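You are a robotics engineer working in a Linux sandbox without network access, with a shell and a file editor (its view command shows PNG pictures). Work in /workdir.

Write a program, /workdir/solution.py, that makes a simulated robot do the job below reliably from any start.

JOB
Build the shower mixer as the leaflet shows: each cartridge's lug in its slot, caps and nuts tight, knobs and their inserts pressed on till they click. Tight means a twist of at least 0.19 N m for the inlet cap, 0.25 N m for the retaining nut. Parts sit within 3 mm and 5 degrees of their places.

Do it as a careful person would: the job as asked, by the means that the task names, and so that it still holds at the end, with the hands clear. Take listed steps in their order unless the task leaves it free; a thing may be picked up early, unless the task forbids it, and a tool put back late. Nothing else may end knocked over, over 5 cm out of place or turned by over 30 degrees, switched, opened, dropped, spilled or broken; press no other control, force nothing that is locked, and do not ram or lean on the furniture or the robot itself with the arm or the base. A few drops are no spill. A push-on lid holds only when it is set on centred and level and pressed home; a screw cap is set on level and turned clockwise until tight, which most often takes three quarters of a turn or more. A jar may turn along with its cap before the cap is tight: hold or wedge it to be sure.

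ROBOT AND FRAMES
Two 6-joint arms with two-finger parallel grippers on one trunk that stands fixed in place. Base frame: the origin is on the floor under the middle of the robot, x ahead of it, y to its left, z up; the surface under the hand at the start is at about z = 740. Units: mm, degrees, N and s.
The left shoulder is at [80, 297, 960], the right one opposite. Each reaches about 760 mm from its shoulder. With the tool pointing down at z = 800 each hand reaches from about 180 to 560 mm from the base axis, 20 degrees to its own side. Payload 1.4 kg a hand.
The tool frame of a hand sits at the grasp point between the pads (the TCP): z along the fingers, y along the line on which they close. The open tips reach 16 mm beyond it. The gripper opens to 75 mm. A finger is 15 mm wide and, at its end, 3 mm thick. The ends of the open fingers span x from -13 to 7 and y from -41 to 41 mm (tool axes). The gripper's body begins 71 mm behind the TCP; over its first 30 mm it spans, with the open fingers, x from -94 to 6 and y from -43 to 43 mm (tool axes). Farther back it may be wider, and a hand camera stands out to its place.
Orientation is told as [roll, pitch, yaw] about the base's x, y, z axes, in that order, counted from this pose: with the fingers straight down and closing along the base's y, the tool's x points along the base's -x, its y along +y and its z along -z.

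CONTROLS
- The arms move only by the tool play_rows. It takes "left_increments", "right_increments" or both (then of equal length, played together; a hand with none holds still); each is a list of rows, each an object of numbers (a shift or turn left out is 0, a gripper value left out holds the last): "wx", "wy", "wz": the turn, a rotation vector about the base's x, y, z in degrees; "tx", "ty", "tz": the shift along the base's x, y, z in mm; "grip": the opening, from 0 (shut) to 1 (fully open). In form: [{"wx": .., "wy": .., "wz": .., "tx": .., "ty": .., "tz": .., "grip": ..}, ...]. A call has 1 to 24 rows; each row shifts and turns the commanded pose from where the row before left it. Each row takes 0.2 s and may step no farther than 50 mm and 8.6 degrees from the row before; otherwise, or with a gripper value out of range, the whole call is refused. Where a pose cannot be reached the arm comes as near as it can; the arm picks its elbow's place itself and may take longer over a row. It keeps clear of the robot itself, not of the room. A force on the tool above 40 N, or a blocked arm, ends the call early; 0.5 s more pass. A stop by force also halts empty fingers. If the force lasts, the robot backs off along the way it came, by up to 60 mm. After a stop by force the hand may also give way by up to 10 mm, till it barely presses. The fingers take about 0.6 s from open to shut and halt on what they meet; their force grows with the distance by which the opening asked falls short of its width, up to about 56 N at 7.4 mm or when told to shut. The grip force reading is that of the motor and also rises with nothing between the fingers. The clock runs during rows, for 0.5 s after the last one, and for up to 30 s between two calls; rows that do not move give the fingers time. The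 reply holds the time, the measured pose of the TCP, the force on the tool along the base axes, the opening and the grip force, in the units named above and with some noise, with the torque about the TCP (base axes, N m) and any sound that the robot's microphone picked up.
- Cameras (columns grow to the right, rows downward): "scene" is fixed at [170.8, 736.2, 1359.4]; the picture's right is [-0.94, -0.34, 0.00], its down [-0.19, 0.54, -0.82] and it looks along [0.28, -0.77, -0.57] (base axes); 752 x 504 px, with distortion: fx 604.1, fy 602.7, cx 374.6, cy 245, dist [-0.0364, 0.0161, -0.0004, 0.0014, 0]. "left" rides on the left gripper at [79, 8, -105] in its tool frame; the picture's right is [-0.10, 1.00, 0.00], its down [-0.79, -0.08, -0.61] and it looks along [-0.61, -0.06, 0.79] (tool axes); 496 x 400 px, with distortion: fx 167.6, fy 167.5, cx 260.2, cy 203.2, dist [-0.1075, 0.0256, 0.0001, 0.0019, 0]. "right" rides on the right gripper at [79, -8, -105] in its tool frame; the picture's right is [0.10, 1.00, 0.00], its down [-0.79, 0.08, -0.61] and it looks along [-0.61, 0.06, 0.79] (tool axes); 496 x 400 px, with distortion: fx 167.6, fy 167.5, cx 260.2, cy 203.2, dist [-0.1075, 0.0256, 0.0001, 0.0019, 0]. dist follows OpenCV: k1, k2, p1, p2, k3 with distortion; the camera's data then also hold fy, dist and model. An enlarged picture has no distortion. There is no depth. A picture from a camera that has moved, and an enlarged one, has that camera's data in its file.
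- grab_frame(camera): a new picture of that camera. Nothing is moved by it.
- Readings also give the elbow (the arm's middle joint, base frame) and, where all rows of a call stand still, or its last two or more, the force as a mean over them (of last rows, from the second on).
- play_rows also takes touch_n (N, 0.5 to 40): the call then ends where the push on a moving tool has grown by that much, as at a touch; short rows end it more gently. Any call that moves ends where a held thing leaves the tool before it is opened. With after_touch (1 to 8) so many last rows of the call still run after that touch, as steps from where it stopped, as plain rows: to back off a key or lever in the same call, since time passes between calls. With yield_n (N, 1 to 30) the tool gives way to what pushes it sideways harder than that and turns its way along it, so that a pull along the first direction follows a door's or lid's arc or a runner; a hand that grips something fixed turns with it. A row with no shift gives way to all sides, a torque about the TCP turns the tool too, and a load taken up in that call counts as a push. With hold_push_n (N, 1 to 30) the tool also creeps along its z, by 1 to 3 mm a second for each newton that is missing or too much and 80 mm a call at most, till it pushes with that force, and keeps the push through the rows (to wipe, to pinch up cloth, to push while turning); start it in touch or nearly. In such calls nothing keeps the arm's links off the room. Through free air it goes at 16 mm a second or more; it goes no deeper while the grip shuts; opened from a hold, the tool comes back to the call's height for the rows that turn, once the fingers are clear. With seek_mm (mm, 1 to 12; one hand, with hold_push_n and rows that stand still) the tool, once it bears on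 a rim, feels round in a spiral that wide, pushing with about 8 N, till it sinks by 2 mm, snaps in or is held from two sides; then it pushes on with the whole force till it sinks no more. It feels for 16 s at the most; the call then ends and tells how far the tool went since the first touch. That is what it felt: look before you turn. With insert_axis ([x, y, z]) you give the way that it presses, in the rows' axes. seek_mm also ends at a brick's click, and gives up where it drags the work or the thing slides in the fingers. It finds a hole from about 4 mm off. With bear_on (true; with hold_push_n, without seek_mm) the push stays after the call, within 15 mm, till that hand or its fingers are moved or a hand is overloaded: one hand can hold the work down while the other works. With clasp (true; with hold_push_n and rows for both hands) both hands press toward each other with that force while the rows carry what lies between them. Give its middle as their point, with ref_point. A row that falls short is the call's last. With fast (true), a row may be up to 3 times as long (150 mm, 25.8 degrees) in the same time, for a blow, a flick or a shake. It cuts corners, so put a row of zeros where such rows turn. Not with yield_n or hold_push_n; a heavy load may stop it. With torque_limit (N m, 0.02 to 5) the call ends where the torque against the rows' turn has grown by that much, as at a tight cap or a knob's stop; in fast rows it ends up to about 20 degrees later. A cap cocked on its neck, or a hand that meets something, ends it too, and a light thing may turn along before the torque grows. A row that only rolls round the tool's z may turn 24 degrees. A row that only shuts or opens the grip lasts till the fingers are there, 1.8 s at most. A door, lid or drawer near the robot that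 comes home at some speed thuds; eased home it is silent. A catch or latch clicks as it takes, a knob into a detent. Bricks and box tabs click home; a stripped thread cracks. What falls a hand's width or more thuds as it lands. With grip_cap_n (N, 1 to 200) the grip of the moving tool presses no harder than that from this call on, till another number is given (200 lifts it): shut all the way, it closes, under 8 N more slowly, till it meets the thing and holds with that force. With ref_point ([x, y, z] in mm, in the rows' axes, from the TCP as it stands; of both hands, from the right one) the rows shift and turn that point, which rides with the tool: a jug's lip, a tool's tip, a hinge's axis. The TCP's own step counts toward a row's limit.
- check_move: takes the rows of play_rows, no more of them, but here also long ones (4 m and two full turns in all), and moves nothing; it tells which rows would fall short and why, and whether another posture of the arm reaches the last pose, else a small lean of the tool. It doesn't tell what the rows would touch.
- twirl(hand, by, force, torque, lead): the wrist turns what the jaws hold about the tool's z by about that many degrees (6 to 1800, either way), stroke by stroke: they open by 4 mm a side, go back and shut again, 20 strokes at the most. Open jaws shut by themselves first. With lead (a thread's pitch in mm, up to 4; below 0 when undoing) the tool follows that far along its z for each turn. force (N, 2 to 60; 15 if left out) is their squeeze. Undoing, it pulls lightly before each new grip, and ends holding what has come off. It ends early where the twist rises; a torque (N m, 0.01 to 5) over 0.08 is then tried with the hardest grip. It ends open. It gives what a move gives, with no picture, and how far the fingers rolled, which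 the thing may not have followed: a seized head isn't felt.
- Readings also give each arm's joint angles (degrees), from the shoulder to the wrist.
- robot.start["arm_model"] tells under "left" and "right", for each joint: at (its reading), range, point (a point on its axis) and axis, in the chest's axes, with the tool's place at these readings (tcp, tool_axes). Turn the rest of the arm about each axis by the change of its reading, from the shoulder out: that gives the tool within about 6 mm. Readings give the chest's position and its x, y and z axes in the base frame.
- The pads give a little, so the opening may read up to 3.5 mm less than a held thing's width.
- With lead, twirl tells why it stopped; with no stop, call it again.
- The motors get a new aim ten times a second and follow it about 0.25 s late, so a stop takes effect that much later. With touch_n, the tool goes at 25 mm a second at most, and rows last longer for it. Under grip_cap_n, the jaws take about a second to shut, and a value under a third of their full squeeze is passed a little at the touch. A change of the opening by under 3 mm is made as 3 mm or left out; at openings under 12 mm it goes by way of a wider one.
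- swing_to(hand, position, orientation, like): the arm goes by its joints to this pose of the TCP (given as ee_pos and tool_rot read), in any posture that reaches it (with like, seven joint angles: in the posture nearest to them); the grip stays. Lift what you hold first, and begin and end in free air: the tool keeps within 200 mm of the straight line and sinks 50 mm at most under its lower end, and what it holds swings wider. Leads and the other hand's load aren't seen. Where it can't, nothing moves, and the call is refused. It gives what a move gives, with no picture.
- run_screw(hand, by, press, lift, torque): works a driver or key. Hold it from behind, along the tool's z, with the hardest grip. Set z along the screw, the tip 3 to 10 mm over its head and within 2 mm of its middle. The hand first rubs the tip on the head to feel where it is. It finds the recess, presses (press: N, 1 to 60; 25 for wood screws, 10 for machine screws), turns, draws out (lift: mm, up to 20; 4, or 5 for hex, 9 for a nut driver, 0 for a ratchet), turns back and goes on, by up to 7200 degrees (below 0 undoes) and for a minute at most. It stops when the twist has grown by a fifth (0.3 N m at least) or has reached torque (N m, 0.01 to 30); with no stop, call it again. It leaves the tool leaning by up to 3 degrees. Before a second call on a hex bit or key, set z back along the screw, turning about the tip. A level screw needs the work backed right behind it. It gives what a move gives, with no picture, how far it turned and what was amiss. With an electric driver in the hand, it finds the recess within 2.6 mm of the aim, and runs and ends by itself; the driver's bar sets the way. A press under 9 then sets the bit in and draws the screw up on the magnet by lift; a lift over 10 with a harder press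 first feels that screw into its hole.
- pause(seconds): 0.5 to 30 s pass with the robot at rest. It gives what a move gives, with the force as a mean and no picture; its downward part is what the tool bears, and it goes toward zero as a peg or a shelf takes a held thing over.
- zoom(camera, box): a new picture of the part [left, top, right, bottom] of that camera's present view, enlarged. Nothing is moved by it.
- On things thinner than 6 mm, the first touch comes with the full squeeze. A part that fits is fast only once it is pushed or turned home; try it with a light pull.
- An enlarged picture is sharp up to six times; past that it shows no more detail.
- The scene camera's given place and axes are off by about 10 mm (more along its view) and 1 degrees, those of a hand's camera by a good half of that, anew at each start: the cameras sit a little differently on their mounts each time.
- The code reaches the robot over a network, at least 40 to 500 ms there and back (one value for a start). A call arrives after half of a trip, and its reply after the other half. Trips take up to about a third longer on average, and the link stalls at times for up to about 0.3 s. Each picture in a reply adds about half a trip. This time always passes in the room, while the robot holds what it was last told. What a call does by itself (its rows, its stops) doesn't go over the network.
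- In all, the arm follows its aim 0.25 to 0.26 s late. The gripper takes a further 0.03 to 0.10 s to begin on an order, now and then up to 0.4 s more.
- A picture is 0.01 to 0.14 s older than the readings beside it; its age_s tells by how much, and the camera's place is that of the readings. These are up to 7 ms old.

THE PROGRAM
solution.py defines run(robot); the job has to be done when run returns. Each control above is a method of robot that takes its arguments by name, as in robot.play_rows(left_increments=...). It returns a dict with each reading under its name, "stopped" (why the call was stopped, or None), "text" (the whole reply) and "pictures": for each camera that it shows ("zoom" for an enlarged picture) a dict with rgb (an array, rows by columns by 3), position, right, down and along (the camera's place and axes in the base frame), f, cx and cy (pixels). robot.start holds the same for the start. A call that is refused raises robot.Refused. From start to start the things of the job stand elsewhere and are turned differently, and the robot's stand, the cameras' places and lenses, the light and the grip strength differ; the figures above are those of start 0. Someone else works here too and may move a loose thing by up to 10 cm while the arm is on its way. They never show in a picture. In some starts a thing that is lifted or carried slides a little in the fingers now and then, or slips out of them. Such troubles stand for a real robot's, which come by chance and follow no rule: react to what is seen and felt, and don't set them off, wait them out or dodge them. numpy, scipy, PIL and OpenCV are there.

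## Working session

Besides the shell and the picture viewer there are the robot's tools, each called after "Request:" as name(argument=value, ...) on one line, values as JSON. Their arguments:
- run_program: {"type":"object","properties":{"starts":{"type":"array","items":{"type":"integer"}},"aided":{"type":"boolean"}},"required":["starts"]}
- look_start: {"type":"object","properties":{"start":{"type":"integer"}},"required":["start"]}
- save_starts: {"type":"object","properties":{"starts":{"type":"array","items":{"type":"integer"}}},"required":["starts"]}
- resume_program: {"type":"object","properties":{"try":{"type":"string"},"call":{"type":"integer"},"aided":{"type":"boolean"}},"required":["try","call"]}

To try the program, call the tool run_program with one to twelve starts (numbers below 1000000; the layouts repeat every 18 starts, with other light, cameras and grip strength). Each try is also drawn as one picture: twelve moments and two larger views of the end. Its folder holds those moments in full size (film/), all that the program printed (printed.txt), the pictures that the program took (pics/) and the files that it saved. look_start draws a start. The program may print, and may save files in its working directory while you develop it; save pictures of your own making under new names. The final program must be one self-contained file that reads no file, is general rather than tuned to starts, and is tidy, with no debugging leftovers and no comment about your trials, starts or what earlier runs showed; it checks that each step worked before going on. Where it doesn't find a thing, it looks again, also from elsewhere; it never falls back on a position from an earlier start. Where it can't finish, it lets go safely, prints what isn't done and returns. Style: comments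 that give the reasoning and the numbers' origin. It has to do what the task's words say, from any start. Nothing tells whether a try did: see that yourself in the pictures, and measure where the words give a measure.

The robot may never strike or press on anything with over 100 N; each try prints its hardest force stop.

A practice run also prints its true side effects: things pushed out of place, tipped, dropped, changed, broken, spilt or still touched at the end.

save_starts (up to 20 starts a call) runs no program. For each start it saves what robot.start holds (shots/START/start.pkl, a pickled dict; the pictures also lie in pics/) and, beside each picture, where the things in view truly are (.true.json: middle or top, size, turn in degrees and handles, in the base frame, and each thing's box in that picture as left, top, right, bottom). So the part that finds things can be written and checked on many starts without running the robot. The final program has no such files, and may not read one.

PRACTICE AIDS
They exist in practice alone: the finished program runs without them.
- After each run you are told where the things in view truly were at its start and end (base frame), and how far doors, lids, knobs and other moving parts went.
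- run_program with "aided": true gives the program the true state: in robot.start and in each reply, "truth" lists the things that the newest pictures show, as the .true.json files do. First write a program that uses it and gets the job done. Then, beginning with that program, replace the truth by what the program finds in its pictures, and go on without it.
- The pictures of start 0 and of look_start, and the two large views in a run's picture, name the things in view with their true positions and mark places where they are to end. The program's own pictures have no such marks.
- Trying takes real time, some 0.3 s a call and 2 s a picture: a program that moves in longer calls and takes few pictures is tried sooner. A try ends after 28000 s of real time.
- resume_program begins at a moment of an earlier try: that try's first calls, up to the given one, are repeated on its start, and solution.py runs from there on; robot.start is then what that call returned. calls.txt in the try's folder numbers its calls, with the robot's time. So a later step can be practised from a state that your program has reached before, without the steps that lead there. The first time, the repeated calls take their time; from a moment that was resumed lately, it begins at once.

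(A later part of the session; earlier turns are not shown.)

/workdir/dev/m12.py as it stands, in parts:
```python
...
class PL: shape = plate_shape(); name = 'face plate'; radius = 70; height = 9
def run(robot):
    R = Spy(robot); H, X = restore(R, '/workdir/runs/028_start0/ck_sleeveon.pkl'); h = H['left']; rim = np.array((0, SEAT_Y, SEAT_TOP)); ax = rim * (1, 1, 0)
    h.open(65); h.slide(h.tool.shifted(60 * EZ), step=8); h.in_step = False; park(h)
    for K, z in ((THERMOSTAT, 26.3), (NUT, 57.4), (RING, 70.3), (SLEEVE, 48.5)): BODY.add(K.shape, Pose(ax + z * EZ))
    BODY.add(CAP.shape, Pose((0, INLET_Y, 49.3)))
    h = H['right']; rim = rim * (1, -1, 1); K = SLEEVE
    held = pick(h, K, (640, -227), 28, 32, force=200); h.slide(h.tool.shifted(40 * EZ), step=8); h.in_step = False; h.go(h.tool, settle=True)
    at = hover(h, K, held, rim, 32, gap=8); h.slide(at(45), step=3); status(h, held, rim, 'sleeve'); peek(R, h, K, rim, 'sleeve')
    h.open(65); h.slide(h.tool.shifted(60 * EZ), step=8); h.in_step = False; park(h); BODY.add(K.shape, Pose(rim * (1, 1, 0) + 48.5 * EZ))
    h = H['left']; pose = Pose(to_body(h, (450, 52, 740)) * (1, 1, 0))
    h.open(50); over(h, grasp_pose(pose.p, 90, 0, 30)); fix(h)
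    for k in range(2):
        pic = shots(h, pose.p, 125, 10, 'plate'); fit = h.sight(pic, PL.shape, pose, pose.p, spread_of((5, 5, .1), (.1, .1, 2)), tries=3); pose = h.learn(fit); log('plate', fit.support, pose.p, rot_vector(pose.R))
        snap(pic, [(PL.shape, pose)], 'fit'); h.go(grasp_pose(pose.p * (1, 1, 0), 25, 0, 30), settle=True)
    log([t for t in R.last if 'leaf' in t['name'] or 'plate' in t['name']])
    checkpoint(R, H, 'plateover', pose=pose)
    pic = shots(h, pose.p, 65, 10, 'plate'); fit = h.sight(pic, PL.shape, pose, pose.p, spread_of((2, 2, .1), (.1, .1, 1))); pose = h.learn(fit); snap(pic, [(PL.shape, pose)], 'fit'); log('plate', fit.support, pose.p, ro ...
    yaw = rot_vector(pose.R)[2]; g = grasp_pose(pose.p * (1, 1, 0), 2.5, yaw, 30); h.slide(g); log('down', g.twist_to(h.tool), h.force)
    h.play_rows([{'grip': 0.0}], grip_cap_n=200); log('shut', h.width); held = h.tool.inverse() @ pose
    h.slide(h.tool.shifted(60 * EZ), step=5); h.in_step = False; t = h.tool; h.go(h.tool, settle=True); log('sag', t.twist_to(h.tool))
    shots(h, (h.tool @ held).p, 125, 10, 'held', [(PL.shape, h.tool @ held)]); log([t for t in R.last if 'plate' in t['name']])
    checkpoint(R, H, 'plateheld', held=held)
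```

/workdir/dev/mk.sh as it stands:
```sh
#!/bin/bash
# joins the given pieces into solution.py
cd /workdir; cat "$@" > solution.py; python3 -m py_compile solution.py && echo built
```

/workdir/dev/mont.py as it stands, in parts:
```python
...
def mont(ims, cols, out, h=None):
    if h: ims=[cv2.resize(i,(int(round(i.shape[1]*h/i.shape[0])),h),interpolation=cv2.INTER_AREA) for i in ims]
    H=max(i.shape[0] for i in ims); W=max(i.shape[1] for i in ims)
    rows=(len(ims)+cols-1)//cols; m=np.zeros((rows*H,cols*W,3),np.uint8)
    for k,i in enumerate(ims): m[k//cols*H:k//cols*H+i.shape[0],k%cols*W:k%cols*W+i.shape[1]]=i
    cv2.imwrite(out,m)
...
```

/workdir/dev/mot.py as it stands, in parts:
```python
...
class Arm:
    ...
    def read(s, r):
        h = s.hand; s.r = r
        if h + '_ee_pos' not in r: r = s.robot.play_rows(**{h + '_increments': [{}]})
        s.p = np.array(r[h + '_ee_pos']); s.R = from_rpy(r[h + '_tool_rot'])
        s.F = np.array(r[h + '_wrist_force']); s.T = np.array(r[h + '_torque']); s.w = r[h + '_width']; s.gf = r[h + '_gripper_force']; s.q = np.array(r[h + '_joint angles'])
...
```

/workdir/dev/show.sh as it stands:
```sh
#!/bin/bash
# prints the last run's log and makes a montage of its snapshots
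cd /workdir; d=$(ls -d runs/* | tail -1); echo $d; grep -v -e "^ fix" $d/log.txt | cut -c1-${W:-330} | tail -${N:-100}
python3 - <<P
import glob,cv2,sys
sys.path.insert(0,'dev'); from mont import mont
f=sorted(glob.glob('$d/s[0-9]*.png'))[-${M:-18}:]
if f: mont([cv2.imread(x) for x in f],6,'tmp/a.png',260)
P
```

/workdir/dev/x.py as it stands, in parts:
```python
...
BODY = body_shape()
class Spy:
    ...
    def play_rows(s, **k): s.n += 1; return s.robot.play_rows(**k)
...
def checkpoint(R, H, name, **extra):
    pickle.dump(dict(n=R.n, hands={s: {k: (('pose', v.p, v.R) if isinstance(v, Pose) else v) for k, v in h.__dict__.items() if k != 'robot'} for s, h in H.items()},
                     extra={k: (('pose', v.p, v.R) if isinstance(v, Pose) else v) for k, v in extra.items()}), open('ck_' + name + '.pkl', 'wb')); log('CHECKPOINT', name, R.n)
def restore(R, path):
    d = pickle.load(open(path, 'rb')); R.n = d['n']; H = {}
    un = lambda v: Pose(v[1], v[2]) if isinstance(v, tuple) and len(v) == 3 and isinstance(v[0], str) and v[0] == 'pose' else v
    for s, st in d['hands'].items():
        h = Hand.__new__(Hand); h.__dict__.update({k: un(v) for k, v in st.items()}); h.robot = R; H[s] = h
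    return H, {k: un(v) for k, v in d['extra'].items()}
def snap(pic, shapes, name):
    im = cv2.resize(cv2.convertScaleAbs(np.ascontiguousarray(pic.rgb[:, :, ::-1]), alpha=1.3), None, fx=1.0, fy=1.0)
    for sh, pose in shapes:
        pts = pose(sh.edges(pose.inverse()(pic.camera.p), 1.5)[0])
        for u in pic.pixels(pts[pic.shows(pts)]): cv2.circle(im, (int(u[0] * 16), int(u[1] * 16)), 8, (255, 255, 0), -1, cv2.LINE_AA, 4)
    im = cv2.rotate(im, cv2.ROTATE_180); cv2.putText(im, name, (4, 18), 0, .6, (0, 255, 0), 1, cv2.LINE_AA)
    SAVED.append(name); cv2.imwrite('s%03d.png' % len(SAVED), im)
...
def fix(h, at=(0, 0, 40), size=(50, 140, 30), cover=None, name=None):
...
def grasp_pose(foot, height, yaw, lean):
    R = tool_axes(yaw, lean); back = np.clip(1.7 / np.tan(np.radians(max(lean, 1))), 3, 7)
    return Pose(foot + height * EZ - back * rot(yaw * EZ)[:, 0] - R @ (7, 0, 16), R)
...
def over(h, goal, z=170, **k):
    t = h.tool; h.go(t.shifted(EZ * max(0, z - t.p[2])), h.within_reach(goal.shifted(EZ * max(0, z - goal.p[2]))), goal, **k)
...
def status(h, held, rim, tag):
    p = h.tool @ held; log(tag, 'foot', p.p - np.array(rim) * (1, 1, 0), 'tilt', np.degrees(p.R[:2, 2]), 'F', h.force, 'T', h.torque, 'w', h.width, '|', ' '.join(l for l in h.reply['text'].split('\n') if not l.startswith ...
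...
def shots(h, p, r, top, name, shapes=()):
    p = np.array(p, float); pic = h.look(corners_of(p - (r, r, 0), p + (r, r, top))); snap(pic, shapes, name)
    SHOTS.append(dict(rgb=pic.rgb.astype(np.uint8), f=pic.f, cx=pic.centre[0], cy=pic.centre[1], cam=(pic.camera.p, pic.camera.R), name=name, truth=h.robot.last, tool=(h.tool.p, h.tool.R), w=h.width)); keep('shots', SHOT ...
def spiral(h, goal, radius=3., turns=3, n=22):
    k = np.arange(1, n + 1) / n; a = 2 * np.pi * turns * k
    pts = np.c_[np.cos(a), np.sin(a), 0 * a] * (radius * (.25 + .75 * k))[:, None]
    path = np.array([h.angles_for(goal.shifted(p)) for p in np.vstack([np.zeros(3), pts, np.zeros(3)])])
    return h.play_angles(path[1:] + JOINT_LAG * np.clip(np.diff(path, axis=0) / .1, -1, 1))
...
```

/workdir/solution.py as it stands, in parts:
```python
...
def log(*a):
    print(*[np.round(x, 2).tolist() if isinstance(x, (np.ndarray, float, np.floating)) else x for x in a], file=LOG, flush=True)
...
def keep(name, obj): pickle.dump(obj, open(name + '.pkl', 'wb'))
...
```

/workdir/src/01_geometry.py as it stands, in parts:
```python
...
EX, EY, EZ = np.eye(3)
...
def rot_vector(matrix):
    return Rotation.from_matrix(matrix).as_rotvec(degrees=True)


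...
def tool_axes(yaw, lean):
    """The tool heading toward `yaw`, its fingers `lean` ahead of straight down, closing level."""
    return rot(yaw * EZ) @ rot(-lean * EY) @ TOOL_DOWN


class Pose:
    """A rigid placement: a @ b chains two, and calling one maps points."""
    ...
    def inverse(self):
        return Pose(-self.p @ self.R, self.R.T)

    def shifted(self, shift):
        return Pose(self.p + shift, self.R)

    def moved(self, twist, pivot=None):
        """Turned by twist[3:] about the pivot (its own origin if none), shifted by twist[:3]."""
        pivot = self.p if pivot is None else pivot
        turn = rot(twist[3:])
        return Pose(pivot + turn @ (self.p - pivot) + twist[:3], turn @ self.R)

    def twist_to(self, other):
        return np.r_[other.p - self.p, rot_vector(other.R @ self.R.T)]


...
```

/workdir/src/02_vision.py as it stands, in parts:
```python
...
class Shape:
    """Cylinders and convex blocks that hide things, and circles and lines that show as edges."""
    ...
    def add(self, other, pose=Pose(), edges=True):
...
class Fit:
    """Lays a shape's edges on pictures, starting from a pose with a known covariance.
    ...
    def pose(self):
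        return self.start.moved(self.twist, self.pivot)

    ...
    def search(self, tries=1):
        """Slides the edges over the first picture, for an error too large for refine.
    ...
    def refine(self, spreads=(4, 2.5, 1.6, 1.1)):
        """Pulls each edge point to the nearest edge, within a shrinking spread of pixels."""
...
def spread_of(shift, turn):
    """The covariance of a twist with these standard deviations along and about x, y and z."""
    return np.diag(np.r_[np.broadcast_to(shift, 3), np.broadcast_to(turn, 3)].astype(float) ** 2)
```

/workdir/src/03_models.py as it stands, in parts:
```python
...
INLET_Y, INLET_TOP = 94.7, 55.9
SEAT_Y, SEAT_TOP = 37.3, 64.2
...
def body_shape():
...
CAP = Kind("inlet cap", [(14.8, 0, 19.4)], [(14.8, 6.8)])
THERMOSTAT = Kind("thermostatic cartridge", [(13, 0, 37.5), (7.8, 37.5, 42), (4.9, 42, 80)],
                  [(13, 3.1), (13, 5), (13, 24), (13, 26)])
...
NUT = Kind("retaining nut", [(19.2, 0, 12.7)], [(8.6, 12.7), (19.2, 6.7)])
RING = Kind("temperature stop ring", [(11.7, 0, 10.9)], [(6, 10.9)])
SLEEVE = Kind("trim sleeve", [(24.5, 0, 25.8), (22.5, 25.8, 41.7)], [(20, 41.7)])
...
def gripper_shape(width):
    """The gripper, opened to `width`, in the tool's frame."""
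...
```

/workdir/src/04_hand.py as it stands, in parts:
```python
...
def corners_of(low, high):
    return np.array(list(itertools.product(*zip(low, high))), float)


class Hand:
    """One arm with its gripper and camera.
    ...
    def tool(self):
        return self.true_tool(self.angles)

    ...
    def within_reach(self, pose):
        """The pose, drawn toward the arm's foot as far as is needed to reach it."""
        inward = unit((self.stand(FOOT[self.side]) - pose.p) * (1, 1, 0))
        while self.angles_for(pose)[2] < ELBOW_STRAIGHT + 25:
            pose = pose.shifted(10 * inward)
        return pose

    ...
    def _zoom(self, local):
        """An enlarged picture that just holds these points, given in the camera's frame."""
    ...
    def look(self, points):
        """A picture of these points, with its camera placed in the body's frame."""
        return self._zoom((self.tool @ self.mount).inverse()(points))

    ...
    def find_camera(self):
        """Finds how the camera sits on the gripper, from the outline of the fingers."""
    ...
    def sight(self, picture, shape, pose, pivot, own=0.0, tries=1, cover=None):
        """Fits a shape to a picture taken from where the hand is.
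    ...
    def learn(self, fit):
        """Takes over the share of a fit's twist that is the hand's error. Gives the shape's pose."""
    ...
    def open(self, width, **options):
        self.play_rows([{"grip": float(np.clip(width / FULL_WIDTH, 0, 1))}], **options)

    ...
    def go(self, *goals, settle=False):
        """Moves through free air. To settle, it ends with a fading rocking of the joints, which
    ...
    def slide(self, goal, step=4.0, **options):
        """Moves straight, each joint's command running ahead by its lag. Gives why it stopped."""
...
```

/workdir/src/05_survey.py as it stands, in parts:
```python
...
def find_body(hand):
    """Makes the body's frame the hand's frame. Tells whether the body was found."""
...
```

Request:
resume_program(try="028_start0", call=440, aided=true)

```text
start 0: the program ran to its end; ended at 793 s after 43 calls; force stops 0; side effects: shower plate is still touched; picture: runs/030_start0/film.png
truly, at the start (base frame, mm): check valve middle [393.0, 251.0, 748.0], turned -77.0 degrees; inlet filter middle [314.0, 142.0, 747.0], turned 10.0 degrees; check valve middle [501.0, -183.0, 748.0], turned 107.0 degrees; inlet filter middle [382.0, -52.0, 747.0], turned -11.0 degrees; thermostatic cartridge middle [360.0, 203.0, 780.0], turned -5.0 degrees; trim sleeve middle [585.0, 321.0, 761.0], turned -146.0 degrees; diverter cartridge middle [639.0, 24.0, 774.0], turned 0.0 degrees; trim sleeve middle [640.0, -227.0, 761.0], turned -32.0 degrees; temperature stop ring middle [632.0, 219.0, 745.0], turned 90.0 degrees; face plate middle [450.0, 52.0, 744.0], turned 90.0 degrees; inlet cap middle [353.0, -111.0, 750.0], turned -145.0 degrees; inlet cap middle [370.0, -6.0, 750.0], turned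 -165.0 degrees; retaining nut middle [566.0, 241.0, 746.0], turned -91.0 degrees; temperature knob middle [469.0, 274.0, 756.0], turned 125.0 degrees; knob insert middle [370.0, 306.0, 748.0], turned 172.0 degrees; retaining nut middle [344.0, -197.0, 746.0], turned 71.0 degrees
truly, at the end (base frame, mm): check valve middle [501.0, -183.0, 748.0], turned 107.0 degrees; inlet filter middle [382.0, -52.0, 747.0], turned -11.0 degrees; thermostatic cartridge middle [568.0, 77.0, 806.0], turned -92.0 degrees; trim sleeve middle [571.0, 77.0, 809.0], turned -171.0 degrees; diverter cartridge middle [639.0, 24.0, 774.0], turned 0.0 degrees; trim sleeve middle [571.0, 3.0, 809.0], turned -9.0 degrees; temperature stop ring middle [570.0, 77.0, 816.0], turned 74.0 degrees; face plate middle [435.0, 62.0, 787.0], turned 91.0 degrees; inlet cap middle [353.0, -111.0, 750.0], turned -145.0 degrees; inlet cap middle [570.0, 134.0, 799.0], turned -82.0 degrees; temperature knob middle [469.0, 274.0, 756.0], turned 125.0 degrees; knob insert middle [370.0, 306.0, 748.0], turned 172.0 degrees; retaining nut middle [344.0, -197.0, 746.0], turned 71.0 degrees; flow knob middle [420.0, -181.0, 753.0], turned 42.0 degrees; knob insert middle [582.0, -137.0, 748.0], turned 130.0 degrees; round vent middle [367.0, -372.0, 750.0], turned -90.0 degrees
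```

```bash
cd /workdir; M=24 dev/show.sh | sed -e "s/stops so far: [0-9]*//"; python3 - <<'E'
import sys,glob,cv2; sys.path.insert(0,'dev'); from mont import mont
f=sorted(glob.glob('runs/030_start0/s0*.png'))[-8:]
mont([cv2.imread(x) for x in f],4,'tmp/a.png',400)
E
```

```text
runs/030_start0
 see trim sleeve 0.72 [-0.78, -1.55, 4.45, -0.81, -1.0, -0.04] [62.75, -274.51, 0.05]
 see trim sleeve 0.72 [0.24, -1.6, 1.28, -0.29, -0.09, -0.04] [62.74, -275.19, 0.02]
 down [-0.19, 0.75, 1.12, 0.08, 0.15, 0.11]
 shut 44.4 55.4
 in hand 0.67 [-0.22, -0.11, 0.95, 0.12, 0.03, -0.07] 44.4
 hover [2.81, 0.09, 6.21]
 hover [0.12, -1.37, 6.16]
 hover [1.45, 0.4, 13.54]
sleeve foot [0.15, -0.15, 48.94] tilt [-0.11, 0.07] F [-1.6, -0.6, 4.9] T [-0.06, -0.03, -0.01] w 44.4 | 
 truth sleeve {'name': 'trim sleeve', 'centre': [571.0, 3.0, 809.0], 'size': [47.0, 47.0, 42.0], 'yaw': -9.0, 'tilt': 0, 'foot_top_z': [788.0, 830.0]}
plate 0.68 [-120.62, 12.2, -0.08] [-0.16, 0.04, -0.01]
plate 0.67 [-121.81, 10.91, -0.09] [-0.12, 0.03, 0.19]
[{'name': 'face plate', 'centre': [450.0, 52.0, 744.0], 'size': [232.0, 60.0, 9.0], 'yaw': 90.0, 'tilt': 0, 'foot_top_z': [740.0, 749.0]}]
CHECKPOINT plateover 477
plate 0.68 [-121.95, 11.09, -0.09] [-0.02, 0.06, 0.4]
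down [-2.94, 1.61, -1.71, 0.17, 0.45, 0.16] [-0.3, -0.9, 0.4]
shut 26.6
sag [-7.38, 3.44, -7.88, 0.79, 1.7, -0.04]
[{'name': 'face plate', 'centre': [435.0, 62.0, 787.0], 'size': [232.0, 60.0, 9.0], 'yaw': 91.0, 'tilt': 4, 'foot_top_z': [777.0, 797.0]}]
CHECKPOINT plateheld 483
```

View /workdir/tmp/a.png

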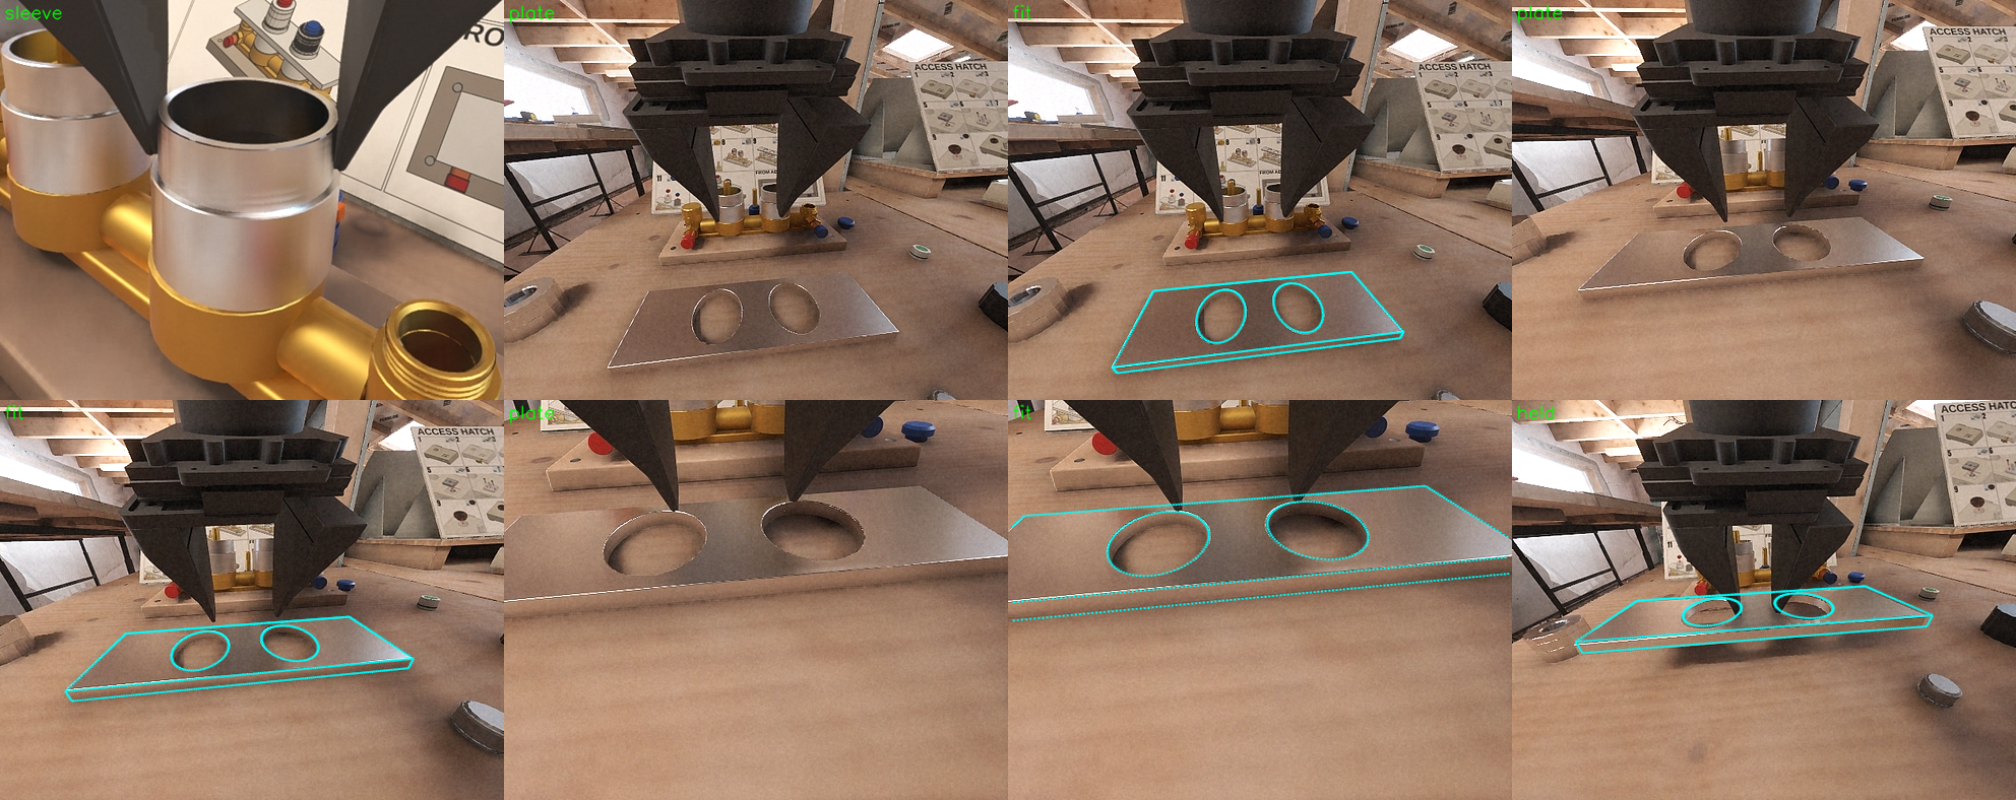

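```bash
cd /workdir; python3 - <<'E'
s=open('dev/m12.py').read()
s=s[:s.index('def run')]+'''def run(robot):
    R = Spy(robot); H, X = restore(R, '/workdir/runs/030_start0/ck_plateheld.pkl'); h = H['left']; ax = np.array((0, SEAT_Y, 0)); held = X['held']; rim = np.array((0, 0, 90.))
    for K, z in ((THERMOSTAT, 26.3), (NUT, 57.4), (RING, 70.3), (SLEEVE, 48.5)): BODY.add(K.shape, Pose(ax + z * EZ))
    BODY.add(CAP.shape, Pose((0, INLET_Y, 49.3))).add(SLEEVE.shape, Pose(-ax + 48.5 * EZ))
    def inhand(held, name):
        pic = h._zoom(h.mount.inverse()(held(corners_of((-35, -120, 0), (35, 120, 9))))); pic.camera = h.mount
        fit = Fit([pic], PL.shape, held, spread_of((2, 1, 2), (3, 3, 3)), held.p, gripper_shape(h.width + 1)).search(5).refine((7, 4, 2.5, 1.6, 1.1))
        log('in hand', fit.support, fit.twist, np.sqrt(np.diag(np.linalg.inv(fit.information)))); snap(pic, [(PL.shape, fit.pose)], name); return fit.pose
    held = inhand(held, 'held'); log(np.degrees((h.tool @ held).R[:2, 2]))
    at = lambda z: Pose((0, 0, z)) @ held.inverse()
    cover = lambda: Shape().add(PL.shape, h.tool @ held, edges=False)
    over(h, at(125), z=150, settle=True); held = inhand(held, 'over'); fix(h, cover=cover(), name='over')
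    for k in range(3):
        h.go(at(100), settle=True); fix(h, (0, 0, 50), (30, 110, 40), cover(), 'low' if k == 0 else None); e = Pose((0, 0, 100)).twist_to(h.tool @ held); log('hover', e)
        if np.hypot(*e[:2]) < 1.2: break
    held = inhand(held, 'low')
    h.slide(at(83), step=2); status(h, held, rim, 'slid'); shots(h, (0, 0, 70), 80, 30, 'slid'); log([t for t in R.last if 'plate' in t['name'] or 'sleeve' in t['name']])
    z = (h.tool @ held).p[2]; h.slide(at(z)); h.open(34); h.slide(h.tool.shifted(40 * EZ), step=8); shots(h, (0, 0, 70), 120, 30, 'dropped'); log([t for t in R.last if 'plate' in t['name'] or 'sleeve' in t['name']])
    h.go(Pose((-60, 60, 260), tool_axes(-10, 35))); shots(h, (170, 0, 0), 200, 270, 'leaflet'); log([t for t in R.last if 'leaf' in t['name']])
    h.go(Pose((-20, 330, 200), tool_axes(-45, 35))); shots(h, (170, 0, 0), 200, 270, 'leaflet'); log([t for t in R.last if 'leaf' in t['name']])
'''
open('dev/m13.py','w').write(s)
E
dev/mk.sh src/0[1-5]*.py dev/dbg.py dev/x.py dev/m13.py
```

```text
built
```

Request:
resume_program(try="030_start0", call=483, aided=true)

```text
start 0: the program ran to its end; ended at 818 s after 19 calls; force stops 0; side effects: none; picture: runs/031_start0/film.png
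truly, at the start (base frame, mm): check valve middle [393.0, 251.0, 748.0], turned -77.0 degrees; inlet filter middle [314.0, 142.0, 747.0], turned 10.0 degrees; check valve middle [501.0, -183.0, 748.0], turned 107.0 degrees; inlet filter middle [382.0, -52.0, 747.0], turned -11.0 degrees; thermostatic cartridge middle [360.0, 203.0, 780.0], turned -5.0 degrees; trim sleeve middle [585.0, 321.0, 761.0], turned -146.0 degrees; diverter cartridge middle [639.0, 24.0, 774.0], turned 0.0 degrees; trim sleeve middle [640.0, -227.0, 761.0], turned -32.0 degrees; temperature stop ring middle [632.0, 219.0, 745.0], turned 90.0 degrees; face plate middle [450.0, 52.0, 744.0], turned 90.0 degrees; inlet cap middle [353.0, -111.0, 750.0], turned -145.0 degrees; inlet cap middle [370.0, -6.0, 750.0], turned -165.0 degrees; retaining nut middle [566.0, 241.0, 746.0], turned -91.0 degrees; temperature knob middle [469.0, 274.0, 756.0], turned 125.0 degrees; knob insert middle [370.0, 306.0, 748.0], turned 172.0 degrees; retaining nut middle [344.0, -197.0, 746.0], turned 71.0 degrees
truly, at the end (base frame, mm): check valve middle [501.0, -183.0, 748.0], turned 107.0 degrees; inlet filter middle [382.0, -52.0, 747.0], turned -11.0 degrees; thermostatic cartridge middle [568.0, 77.0, 806.0], turned -92.0 degrees; trim sleeve middle [571.0, 77.0, 809.0], turned -172.0 degrees; diverter cartridge middle [639.0, 24.0, 774.0], turned 0.0 degrees; trim sleeve middle [569.0, 3.0, 809.0], turned -9.0 degrees; temperature stop ring middle [570.0, 77.0, 816.0], turned 74.0 degrees; face plate middle [572.0, 40.0, 826.0], turned 89.0 degrees; inlet cap middle [353.0, -111.0, 750.0], turned -145.0 degrees; inlet cap middle [570.0, 134.0, 799.0], turned -82.0 degrees; temperature knob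 middle [469.0, 274.0, 756.0], turned 125.0 degrees; knob insert middle [370.0, 306.0, 748.0], turned 172.0 degrees; retaining nut middle [344.0, -197.0, 746.0], turned 71.0 degrees; flow knob middle [420.0, -181.0, 753.0], turned 42.0 degrees; knob insert middle [582.0, -137.0, 748.0], turned 130.0 degrees; round vent middle [367.0, -372.0, 750.0], turned -90.0 degrees
```

```bash
cd /workdir; W=500 dev/show.sh | sed -e "s/stops so far: [0-9]*//"; python3 - <<'E'
import sys,glob,cv2; sys.path.insert(0,'dev'); from mont import mont
f=sorted(glob.glob('runs/031_start0/s0*.png'))[-8:]
mont([cv2.imread(x) for x in f],4,'tmp/a.png',400)
E
```

```text
runs/031_start0
in hand 0.73 [0.34, 1.66, 1.22, -0.36, 0.22, -0.63] [0.14, 0.28, 0.19, 0.17, 0.19, 0.1]
[3.4, -1.78]
in hand 0.72 [-0.06, 0.64, 0.12, 0.33, 0.02, 0.25] [0.14, 0.29, 0.19, 0.17, 0.19, 0.1]
hover [0.02, 1.23, -4.55, 0.35, 0.5, 0.03]
hover [-0.31, -0.24, -0.0, -0.01, 0.1, -0.08]
in hand 0.74 [0.07, -0.45, -0.1, -0.28, -0.07, -0.26] [0.14, 0.28, 0.19, 0.17, 0.19, 0.1]
slid foot [1.49, -1.07, 89.69] tilt [-0.27, 0.13] F [0.7, -0.3, 3.1] T [0.13, 0.07, 0.01] w 26.6 | 
[{'name': 'trim sleeve', 'centre': [571.0, 77.0, 809.0], 'size': [47.0, 47.0, 42.0], 'yaw': -171.0, 'tilt': 0, 'foot_top_z': [788.0, 830.0]}, {'name': 'trim sleeve', 'centre': [571.0, 3.0, 809.0], 'size': [47.0, 47.0, 42.0], 'yaw': -9.0, 'tilt': 0, 'foot_top_z': [788.0, 830.0]}, {'name': 'face plate', 'centre': [572.0, 37.0, 835.0], 'size': [232.0, 60.0, 9.0], 'yaw': 90.0, 'tilt': 0, 'foot_top_z': [830.0, 839.0]}]
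[{'name': 'trim sleeve', 'centre': [571.0, 77.0, 809.0], 'size': [47.0, 47.0, 42.0], 'yaw': -172.0, 'tilt': 0, 'foot_top_z': [788.0, 830.0]}, {'name': 'trim sleeve', 'centre': [569.0, 3.0, 809.0], 'size': [47.0, 47.0, 42.0], 'yaw': -9.0, 'tilt': 0, 'foot_top_z': [788.0, 830.0]}, {'name': 'face plate', 'centre': [572.0, 40.0, 826.0], 'size': [232.0, 60.0, 9.0], 'yaw': 89.0, 'tilt': 18, 'foot_top_z': [813.0, 840.0]}]
[]
[]
```

View /workdir/tmp/a.png

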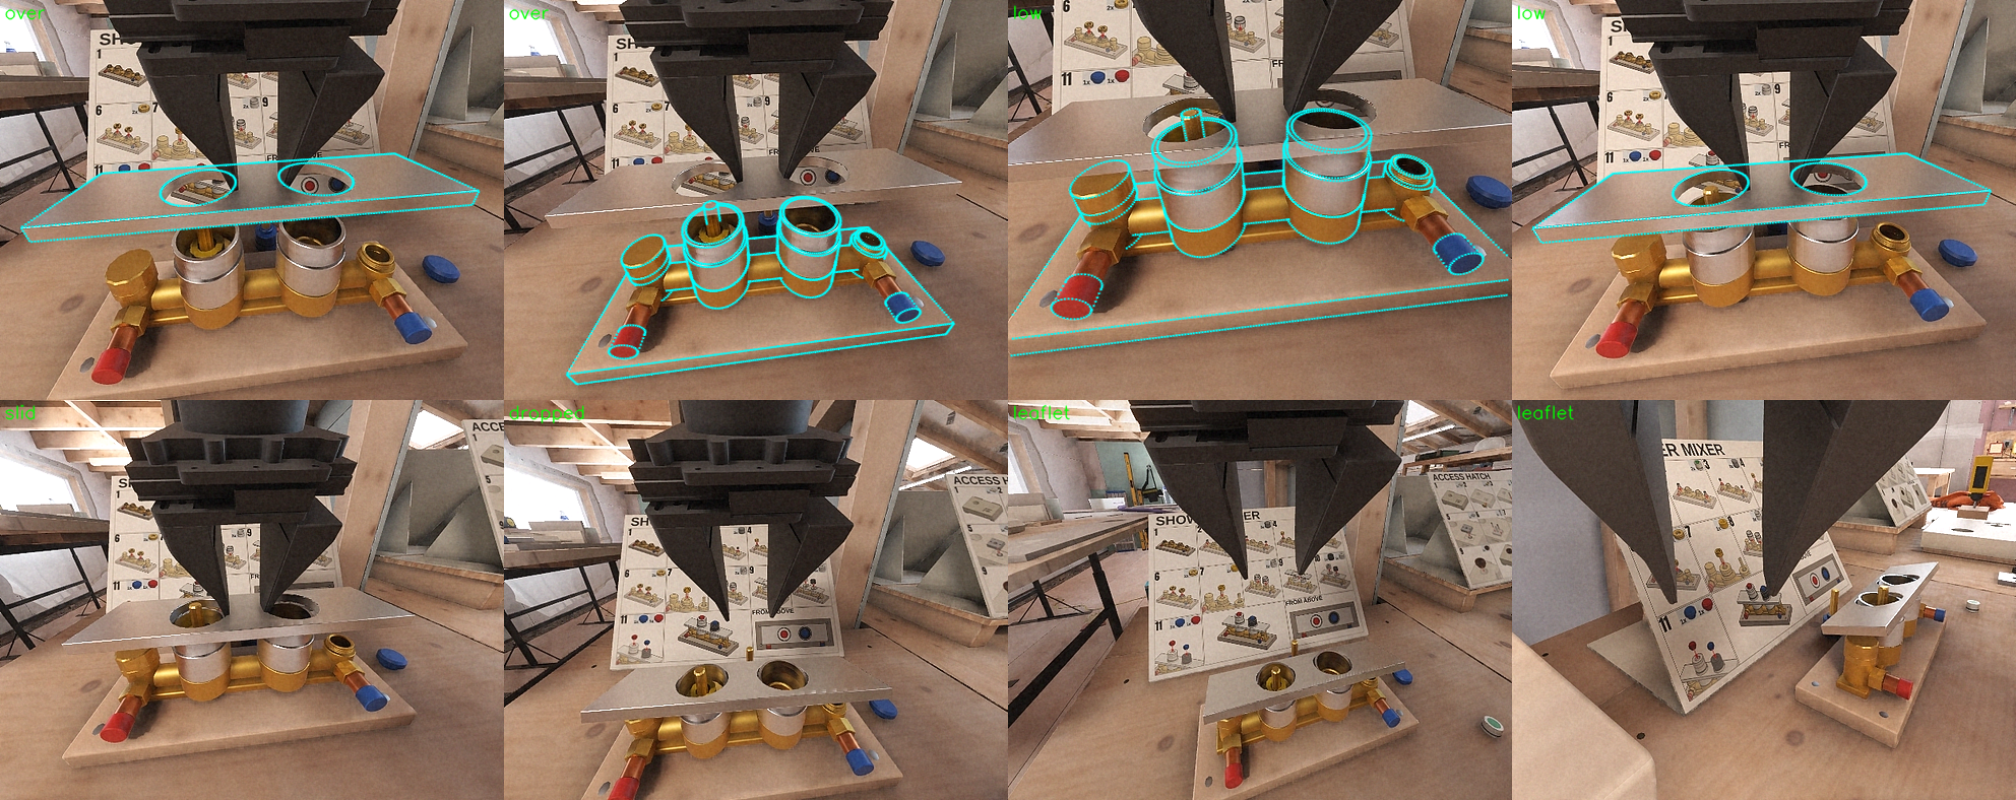

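```bash
cd /workdir; python3 - <<'E'
s=open('dev/m13.py').read()
s=s.replace("ck_plateheld.pkl","ck_plateover.pkl").replace("held = X['held']; ","pose = X['pose']; ")
s=s[:s.index("    held = inhand(held, 'held')")]+'''    pic = shots(h, pose.p, 65, 10, 'plate'); fit = h.sight(pic, PL.shape, pose, pose.p, spread_of((2, 2, .1), (.1, .1, 1))); pose = h.learn(fit)
    yaw = rot_vector(pose.R)[2]; g = grasp_pose(pose.p * (1, 1, 0), 5, yaw, 30); h.go(g.shifted(12 * EZ), settle=True); h.slide(g); log('down', g.twist_to(h.tool), h.force)
    h.play_rows([{'grip': 0.0}], grip_cap_n=200); log('shut', h.width); held = h.tool.inverse() @ pose
    h.slide(h.tool.shifted(60 * EZ), step=5); h.in_step = False; h.go(h.tool, settle=True)
    held = inhand(held, 'held'); log('tip over foot', held.inverse()((7, 0, 16)))
    at = lambda z, off=(0, 0): Pose((*off, z)) @ held.inverse()
    cover = lambda: Shape().add(PL.shape, h.tool @ held, edges=False)
    over(h, at(125), z=150, settle=True); held = inhand(held, 'over'); fix(h, cover=cover(), name='over')
    for off in ((2, 0), (-2, 0), (0, 2), (1.5, -1.5), (-2.5, 2), (0, 0), (0, 0)):
        h.slide(at(max(100, (h.tool @ held).p[2])))
        for k in range(3):
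            h.go(at(100, off), settle=True); fix(h, (0, 0, 50), (30, 110, 40), cover()); e = Pose((*off, 100)).twist_to(h.tool @ held)
            if np.hypot(*e[:2]) < 1.2: break
        h.slide(at(84, off), step=2); log('try', off, 'slid', (h.tool @ held).p, h.force)
        for r in (2, 4, 6):
            if (h.tool @ held).p[2] < 87.5: break
            spiral(h, at(84, off), r, 3); log('   spiral', r, (h.tool @ held).p, h.force)
        shots(h, (0, 0, 70), 80, 30, 'slid'); log('   ', [(t['centre'], t['tilt']) for t in R.last if 'plate' in t['name']])
    held = inhand(held, 'low'); checkpoint(R, H, 'plateset', held=held)
    z = (h.tool @ held).p[2]; h.slide(at(z)); h.open(34); h.slide(h.tool.shifted(40 * EZ), step=8); shots(h, (0, 0, 70), 120, 30, 'dropped'); log([t for t in R.last if 'plate' in t['name']])
'''
open('dev/m14.py','w').write(s)
E
dev/mk.sh src/0[1-5]*.py dev/dbg.py dev/x.py dev/m14.py
```

```text
built
```

Request:
resume_program(try="030_start0", call=477, aided=true)

```text
start 0: the program ran to its end; ended at 908 s after 61 calls; force stops 0; side effects: none; picture: runs/032_start0/film.png
truly, at the start (base frame, mm): check valve middle [393.0, 251.0, 748.0], turned -77.0 degrees; inlet filter middle [314.0, 142.0, 747.0], turned 10.0 degrees; check valve middle [501.0, -183.0, 748.0], turned 107.0 degrees; inlet filter middle [382.0, -52.0, 747.0], turned -11.0 degrees; thermostatic cartridge middle [360.0, 203.0, 780.0], turned -5.0 degrees; trim sleeve middle [585.0, 321.0, 761.0], turned -146.0 degrees; diverter cartridge middle [639.0, 24.0, 774.0], turned 0.0 degrees; trim sleeve middle [640.0, -227.0, 761.0], turned -32.0 degrees; temperature stop ring middle [632.0, 219.0, 745.0], turned 90.0 degrees; face plate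 middle [450.0, 52.0, 744.0], turned 90.0 degrees; inlet cap middle [353.0, -111.0, 750.0], turned -145.0 degrees; inlet cap middle [370.0, -6.0, 750.0], turned -165.0 degrees; retaining nut middle [566.0, 241.0, 746.0], turned -91.0 degrees; temperature knob middle [469.0, 274.0, 756.0], turned 125.0 degrees; knob insert middle [370.0, 306.0, 748.0], turned 172.0 degrees; retaining nut middle [344.0, -197.0, 746.0], turned 71.0 degrees
truly, at the end (base frame, mm): check valve middle [501.0, -183.0, 748.0], turned 107.0 degrees; inlet filter middle [382.0, -52.0, 747.0], turned -11.0 degrees; thermostatic cartridge middle [568.0, 77.0, 806.0], turned -92.0 degrees; trim sleeve middle [571.0, 76.0, 809.0], turned -180.0 degrees; diverter cartridge middle [639.0, 24.0, 774.0], turned 0.0 degrees; trim sleeve middle [571.0, 2.0, 809.0], turned -6.0 degrees; temperature stop ring middle [570.0, 77.0, 816.0], turned 74.0 degrees; face plate middle [571.0, 39.0, 818.0], turned 90.0 degrees; inlet cap middle [353.0, -111.0, 750.0], turned -145.0 degrees; inlet cap middle [570.0, 134.0, 799.0], turned -82.0 degrees; retaining nut middle [570.0, 77.0, 804.0], turned -66.0 degrees; temperature knob middle [469.0, 274.0, 756.0], turned 125.0 degrees; knob insert middle [370.0, 306.0, 748.0], turned 172.0 degrees; retaining nut middle [344.0, -197.0, 746.0], turned 71.0 degrees; flow knob middle [420.0, -181.0, 753.0], turned 42.0 degrees; knob insert middle [582.0, -137.0, 748.0], turned 130.0 degrees
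```

```bash
cd /workdir; W=300 dev/show.sh
```

```text
runs/032_start0
down [-1.42, 0.52, -0.93, 0.24, 0.24, 0.1] [0.4, -0.3, 0.7]
shut 26.6
in hand 0.74 [0.4, 0.65, 1.2, 0.15, 0.22, 0.07] [0.14, 0.27, 0.19, 0.17, 0.2, 0.09]
tip over foot [-4.91, -0.06, 5.06]
in hand 0.71 [-0.05, 0.22, 0.11, 0.15, -0.0, 0.15] [0.14, 0.3, 0.19, 0.17, 0.19, 0.1]
try (2, 0) slid [4.57, -0.16, 90.13] [0.3, -1.4, 5.2]
   spiral 2 [5.54, -2.32, 91.21] [2.2, -1.6, -0.8]
   spiral 4 [6.82, -4.09, 91.42] [1.7, -1.6, 0.2]
   spiral 6 [8.52, -4.83, 91.61] [1.9, -1.7, 1.0]
    [([579.0, 34.0, 835.0], 1)]
try (-2, 0) slid [0.79, -0.93, 86.68] [-0.1, -1.0, -0.5]
    [([571.0, 38.0, 831.0], 1)]
try (0, 2) slid [0.62, 0.87, 86.08] [-0.3, 0.3, -0.5]
    [([572.0, 40.0, 831.0], 1)]
try (1.5, -1.5) slid [7.31, -3.95, 92.47] [0.1, -1.7, 3.3]
   spiral 2 [7.5, -4.04, 93.56] [1.4, -1.1, -0.2]
   spiral 4 [8.61, -5.06, 93.99] [1.7, -1.8, 0.2]
   spiral 6 [7.11, -2.26, 92.27] [3.1, -0.7, 1.0]
    [([578.0, 38.0, 833.0], 4)]
try (-2.5, 2) slid [-1.17, 1.61, 86.89] [-0.7, -1.0, -0.6]
    [([570.0, 41.0, 829.0], 5)]
try (0, 0) slid [1.41, -1.1, 90.65] [1.2, -0.6, 1.0]
   spiral 2 [2.38, -2.07, 91.7] [2.0, -2.3, -0.6]
   spiral 4 [3.69, -1.97, 91.68] [1.6, -1.7, 1.0]
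   spiral 6 [0.82, -2.51, 88.44] [3.1, -1.5, -1.0]
    [([571.0, 38.0, 829.0], 8)]
try (0, 0) slid [0.34, -1.26, 86.72] [1.2, -0.1, -0.4]
    [([571.0, 39.0, 829.0], 7)]
in hand 0.72 [2.03, -0.24, 1.37, -0.31, 7.09, -0.45] [0.15, 0.28, 0.22, 0.19, 0.18, 0.1]
CHECKPOINT plateset 534
[{'name': 'face plate', 'centre': [571.0, 39.0, 818.0], 'size': [232.0, 60.0, 9.0], 'yaw': 90.0, 'tilt': 0, 'foot_top_z': [814.0, 823.0]}]
```

```bash
cd /workdir
cat > dev/c1.py <<'E'
def run(robot):
    out = dict(truth={}, pics=[])
    zoom = robot.zoom
    class R:
        start = robot.start; play_rows = staticmethod(robot.play_rows)
        @staticmethod
        def zoom(**k):
            r = zoom(**k)
            for t in r['truth']: out['truth'][(t['name'], tuple(t['centre']))] = t
            return r
    hands = [Hand(R, s) for s in ('left', 'right')]; BODY = body_shape()
    def save(h, tag, pics):
        for p in pics: out['pics'].append(dict(rgb=p.rgb.astype(np.uint8), f=p.f, cx=p.centre[0], cy=p.centre[1], cam=(p.camera.p, p.camera.R), tool=(h.tool.p, h.tool.R), side=h.side, tag=tag, w=h.width, read=(h.reading.p, h.reading.R)))
    def view(h, tag, pose, tiles):
        if pose is not None: h.go(h.within_reach(pose))
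        p = h.look(corners_of((-50, -140, 0), (50, 140, 60))); fit = h.sight(p, BODY, Pose(), 35 * EZ, tries=3); log(h.side, tag, fit.support, fit.count, fit.twist)
        if fit.support > .45: h.learn(fit)
        save(h, tag + 'body', [p]); save(h, tag, [h.look(corners_of((x0, h.outward * y0, 10), (x1, h.outward * y1, 10))) for x0, x1, y0, y1 in tiles])
    for h in hands: h.go(Pose((290, h.outward * 380, 270), tool_axes(0, 20)))
    for h in hands:
        o = h.outward
        h.go(Pose((255, o * 120, 265), tool_axes(-o * 8, 32)))
        log(h.side, h.find_camera(), h.given_mount.twist_to(h.mount)); h.open(75)
        log(find_body(h))
        view(h, 'A', None, [(-280, -100, -30, 190), (-280, -100, 170, 390)])
        view(h, 'B', Pose((-150, o * 230, 230), tool_axes(-o * 15, 25)), [(-140, 0, -20, 200), (-140, 0, 180, 390), (-20, 140, 100, 260), (-20, 140, 240, 390)])
        view(h, 'C', Pose((10, o * 110, 190), tool_axes(-o * 65, 35)), [(45, 135, -150, 20), (45, 135, 0, 170)])
        S = h.stand.moved(h.errors[18:], np.zeros(3)); out['stand_' + h.side] = (S.p, S.R); log(h.errors)
        h.go(Pose(h.stand((290, o * 380, 1010)), tool_axes(0, 20)))
    keep('data', out)
E
dev/mk.sh src/0[1-5]*.py dev/dbg.py dev/c1.py
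```

```text
built
```

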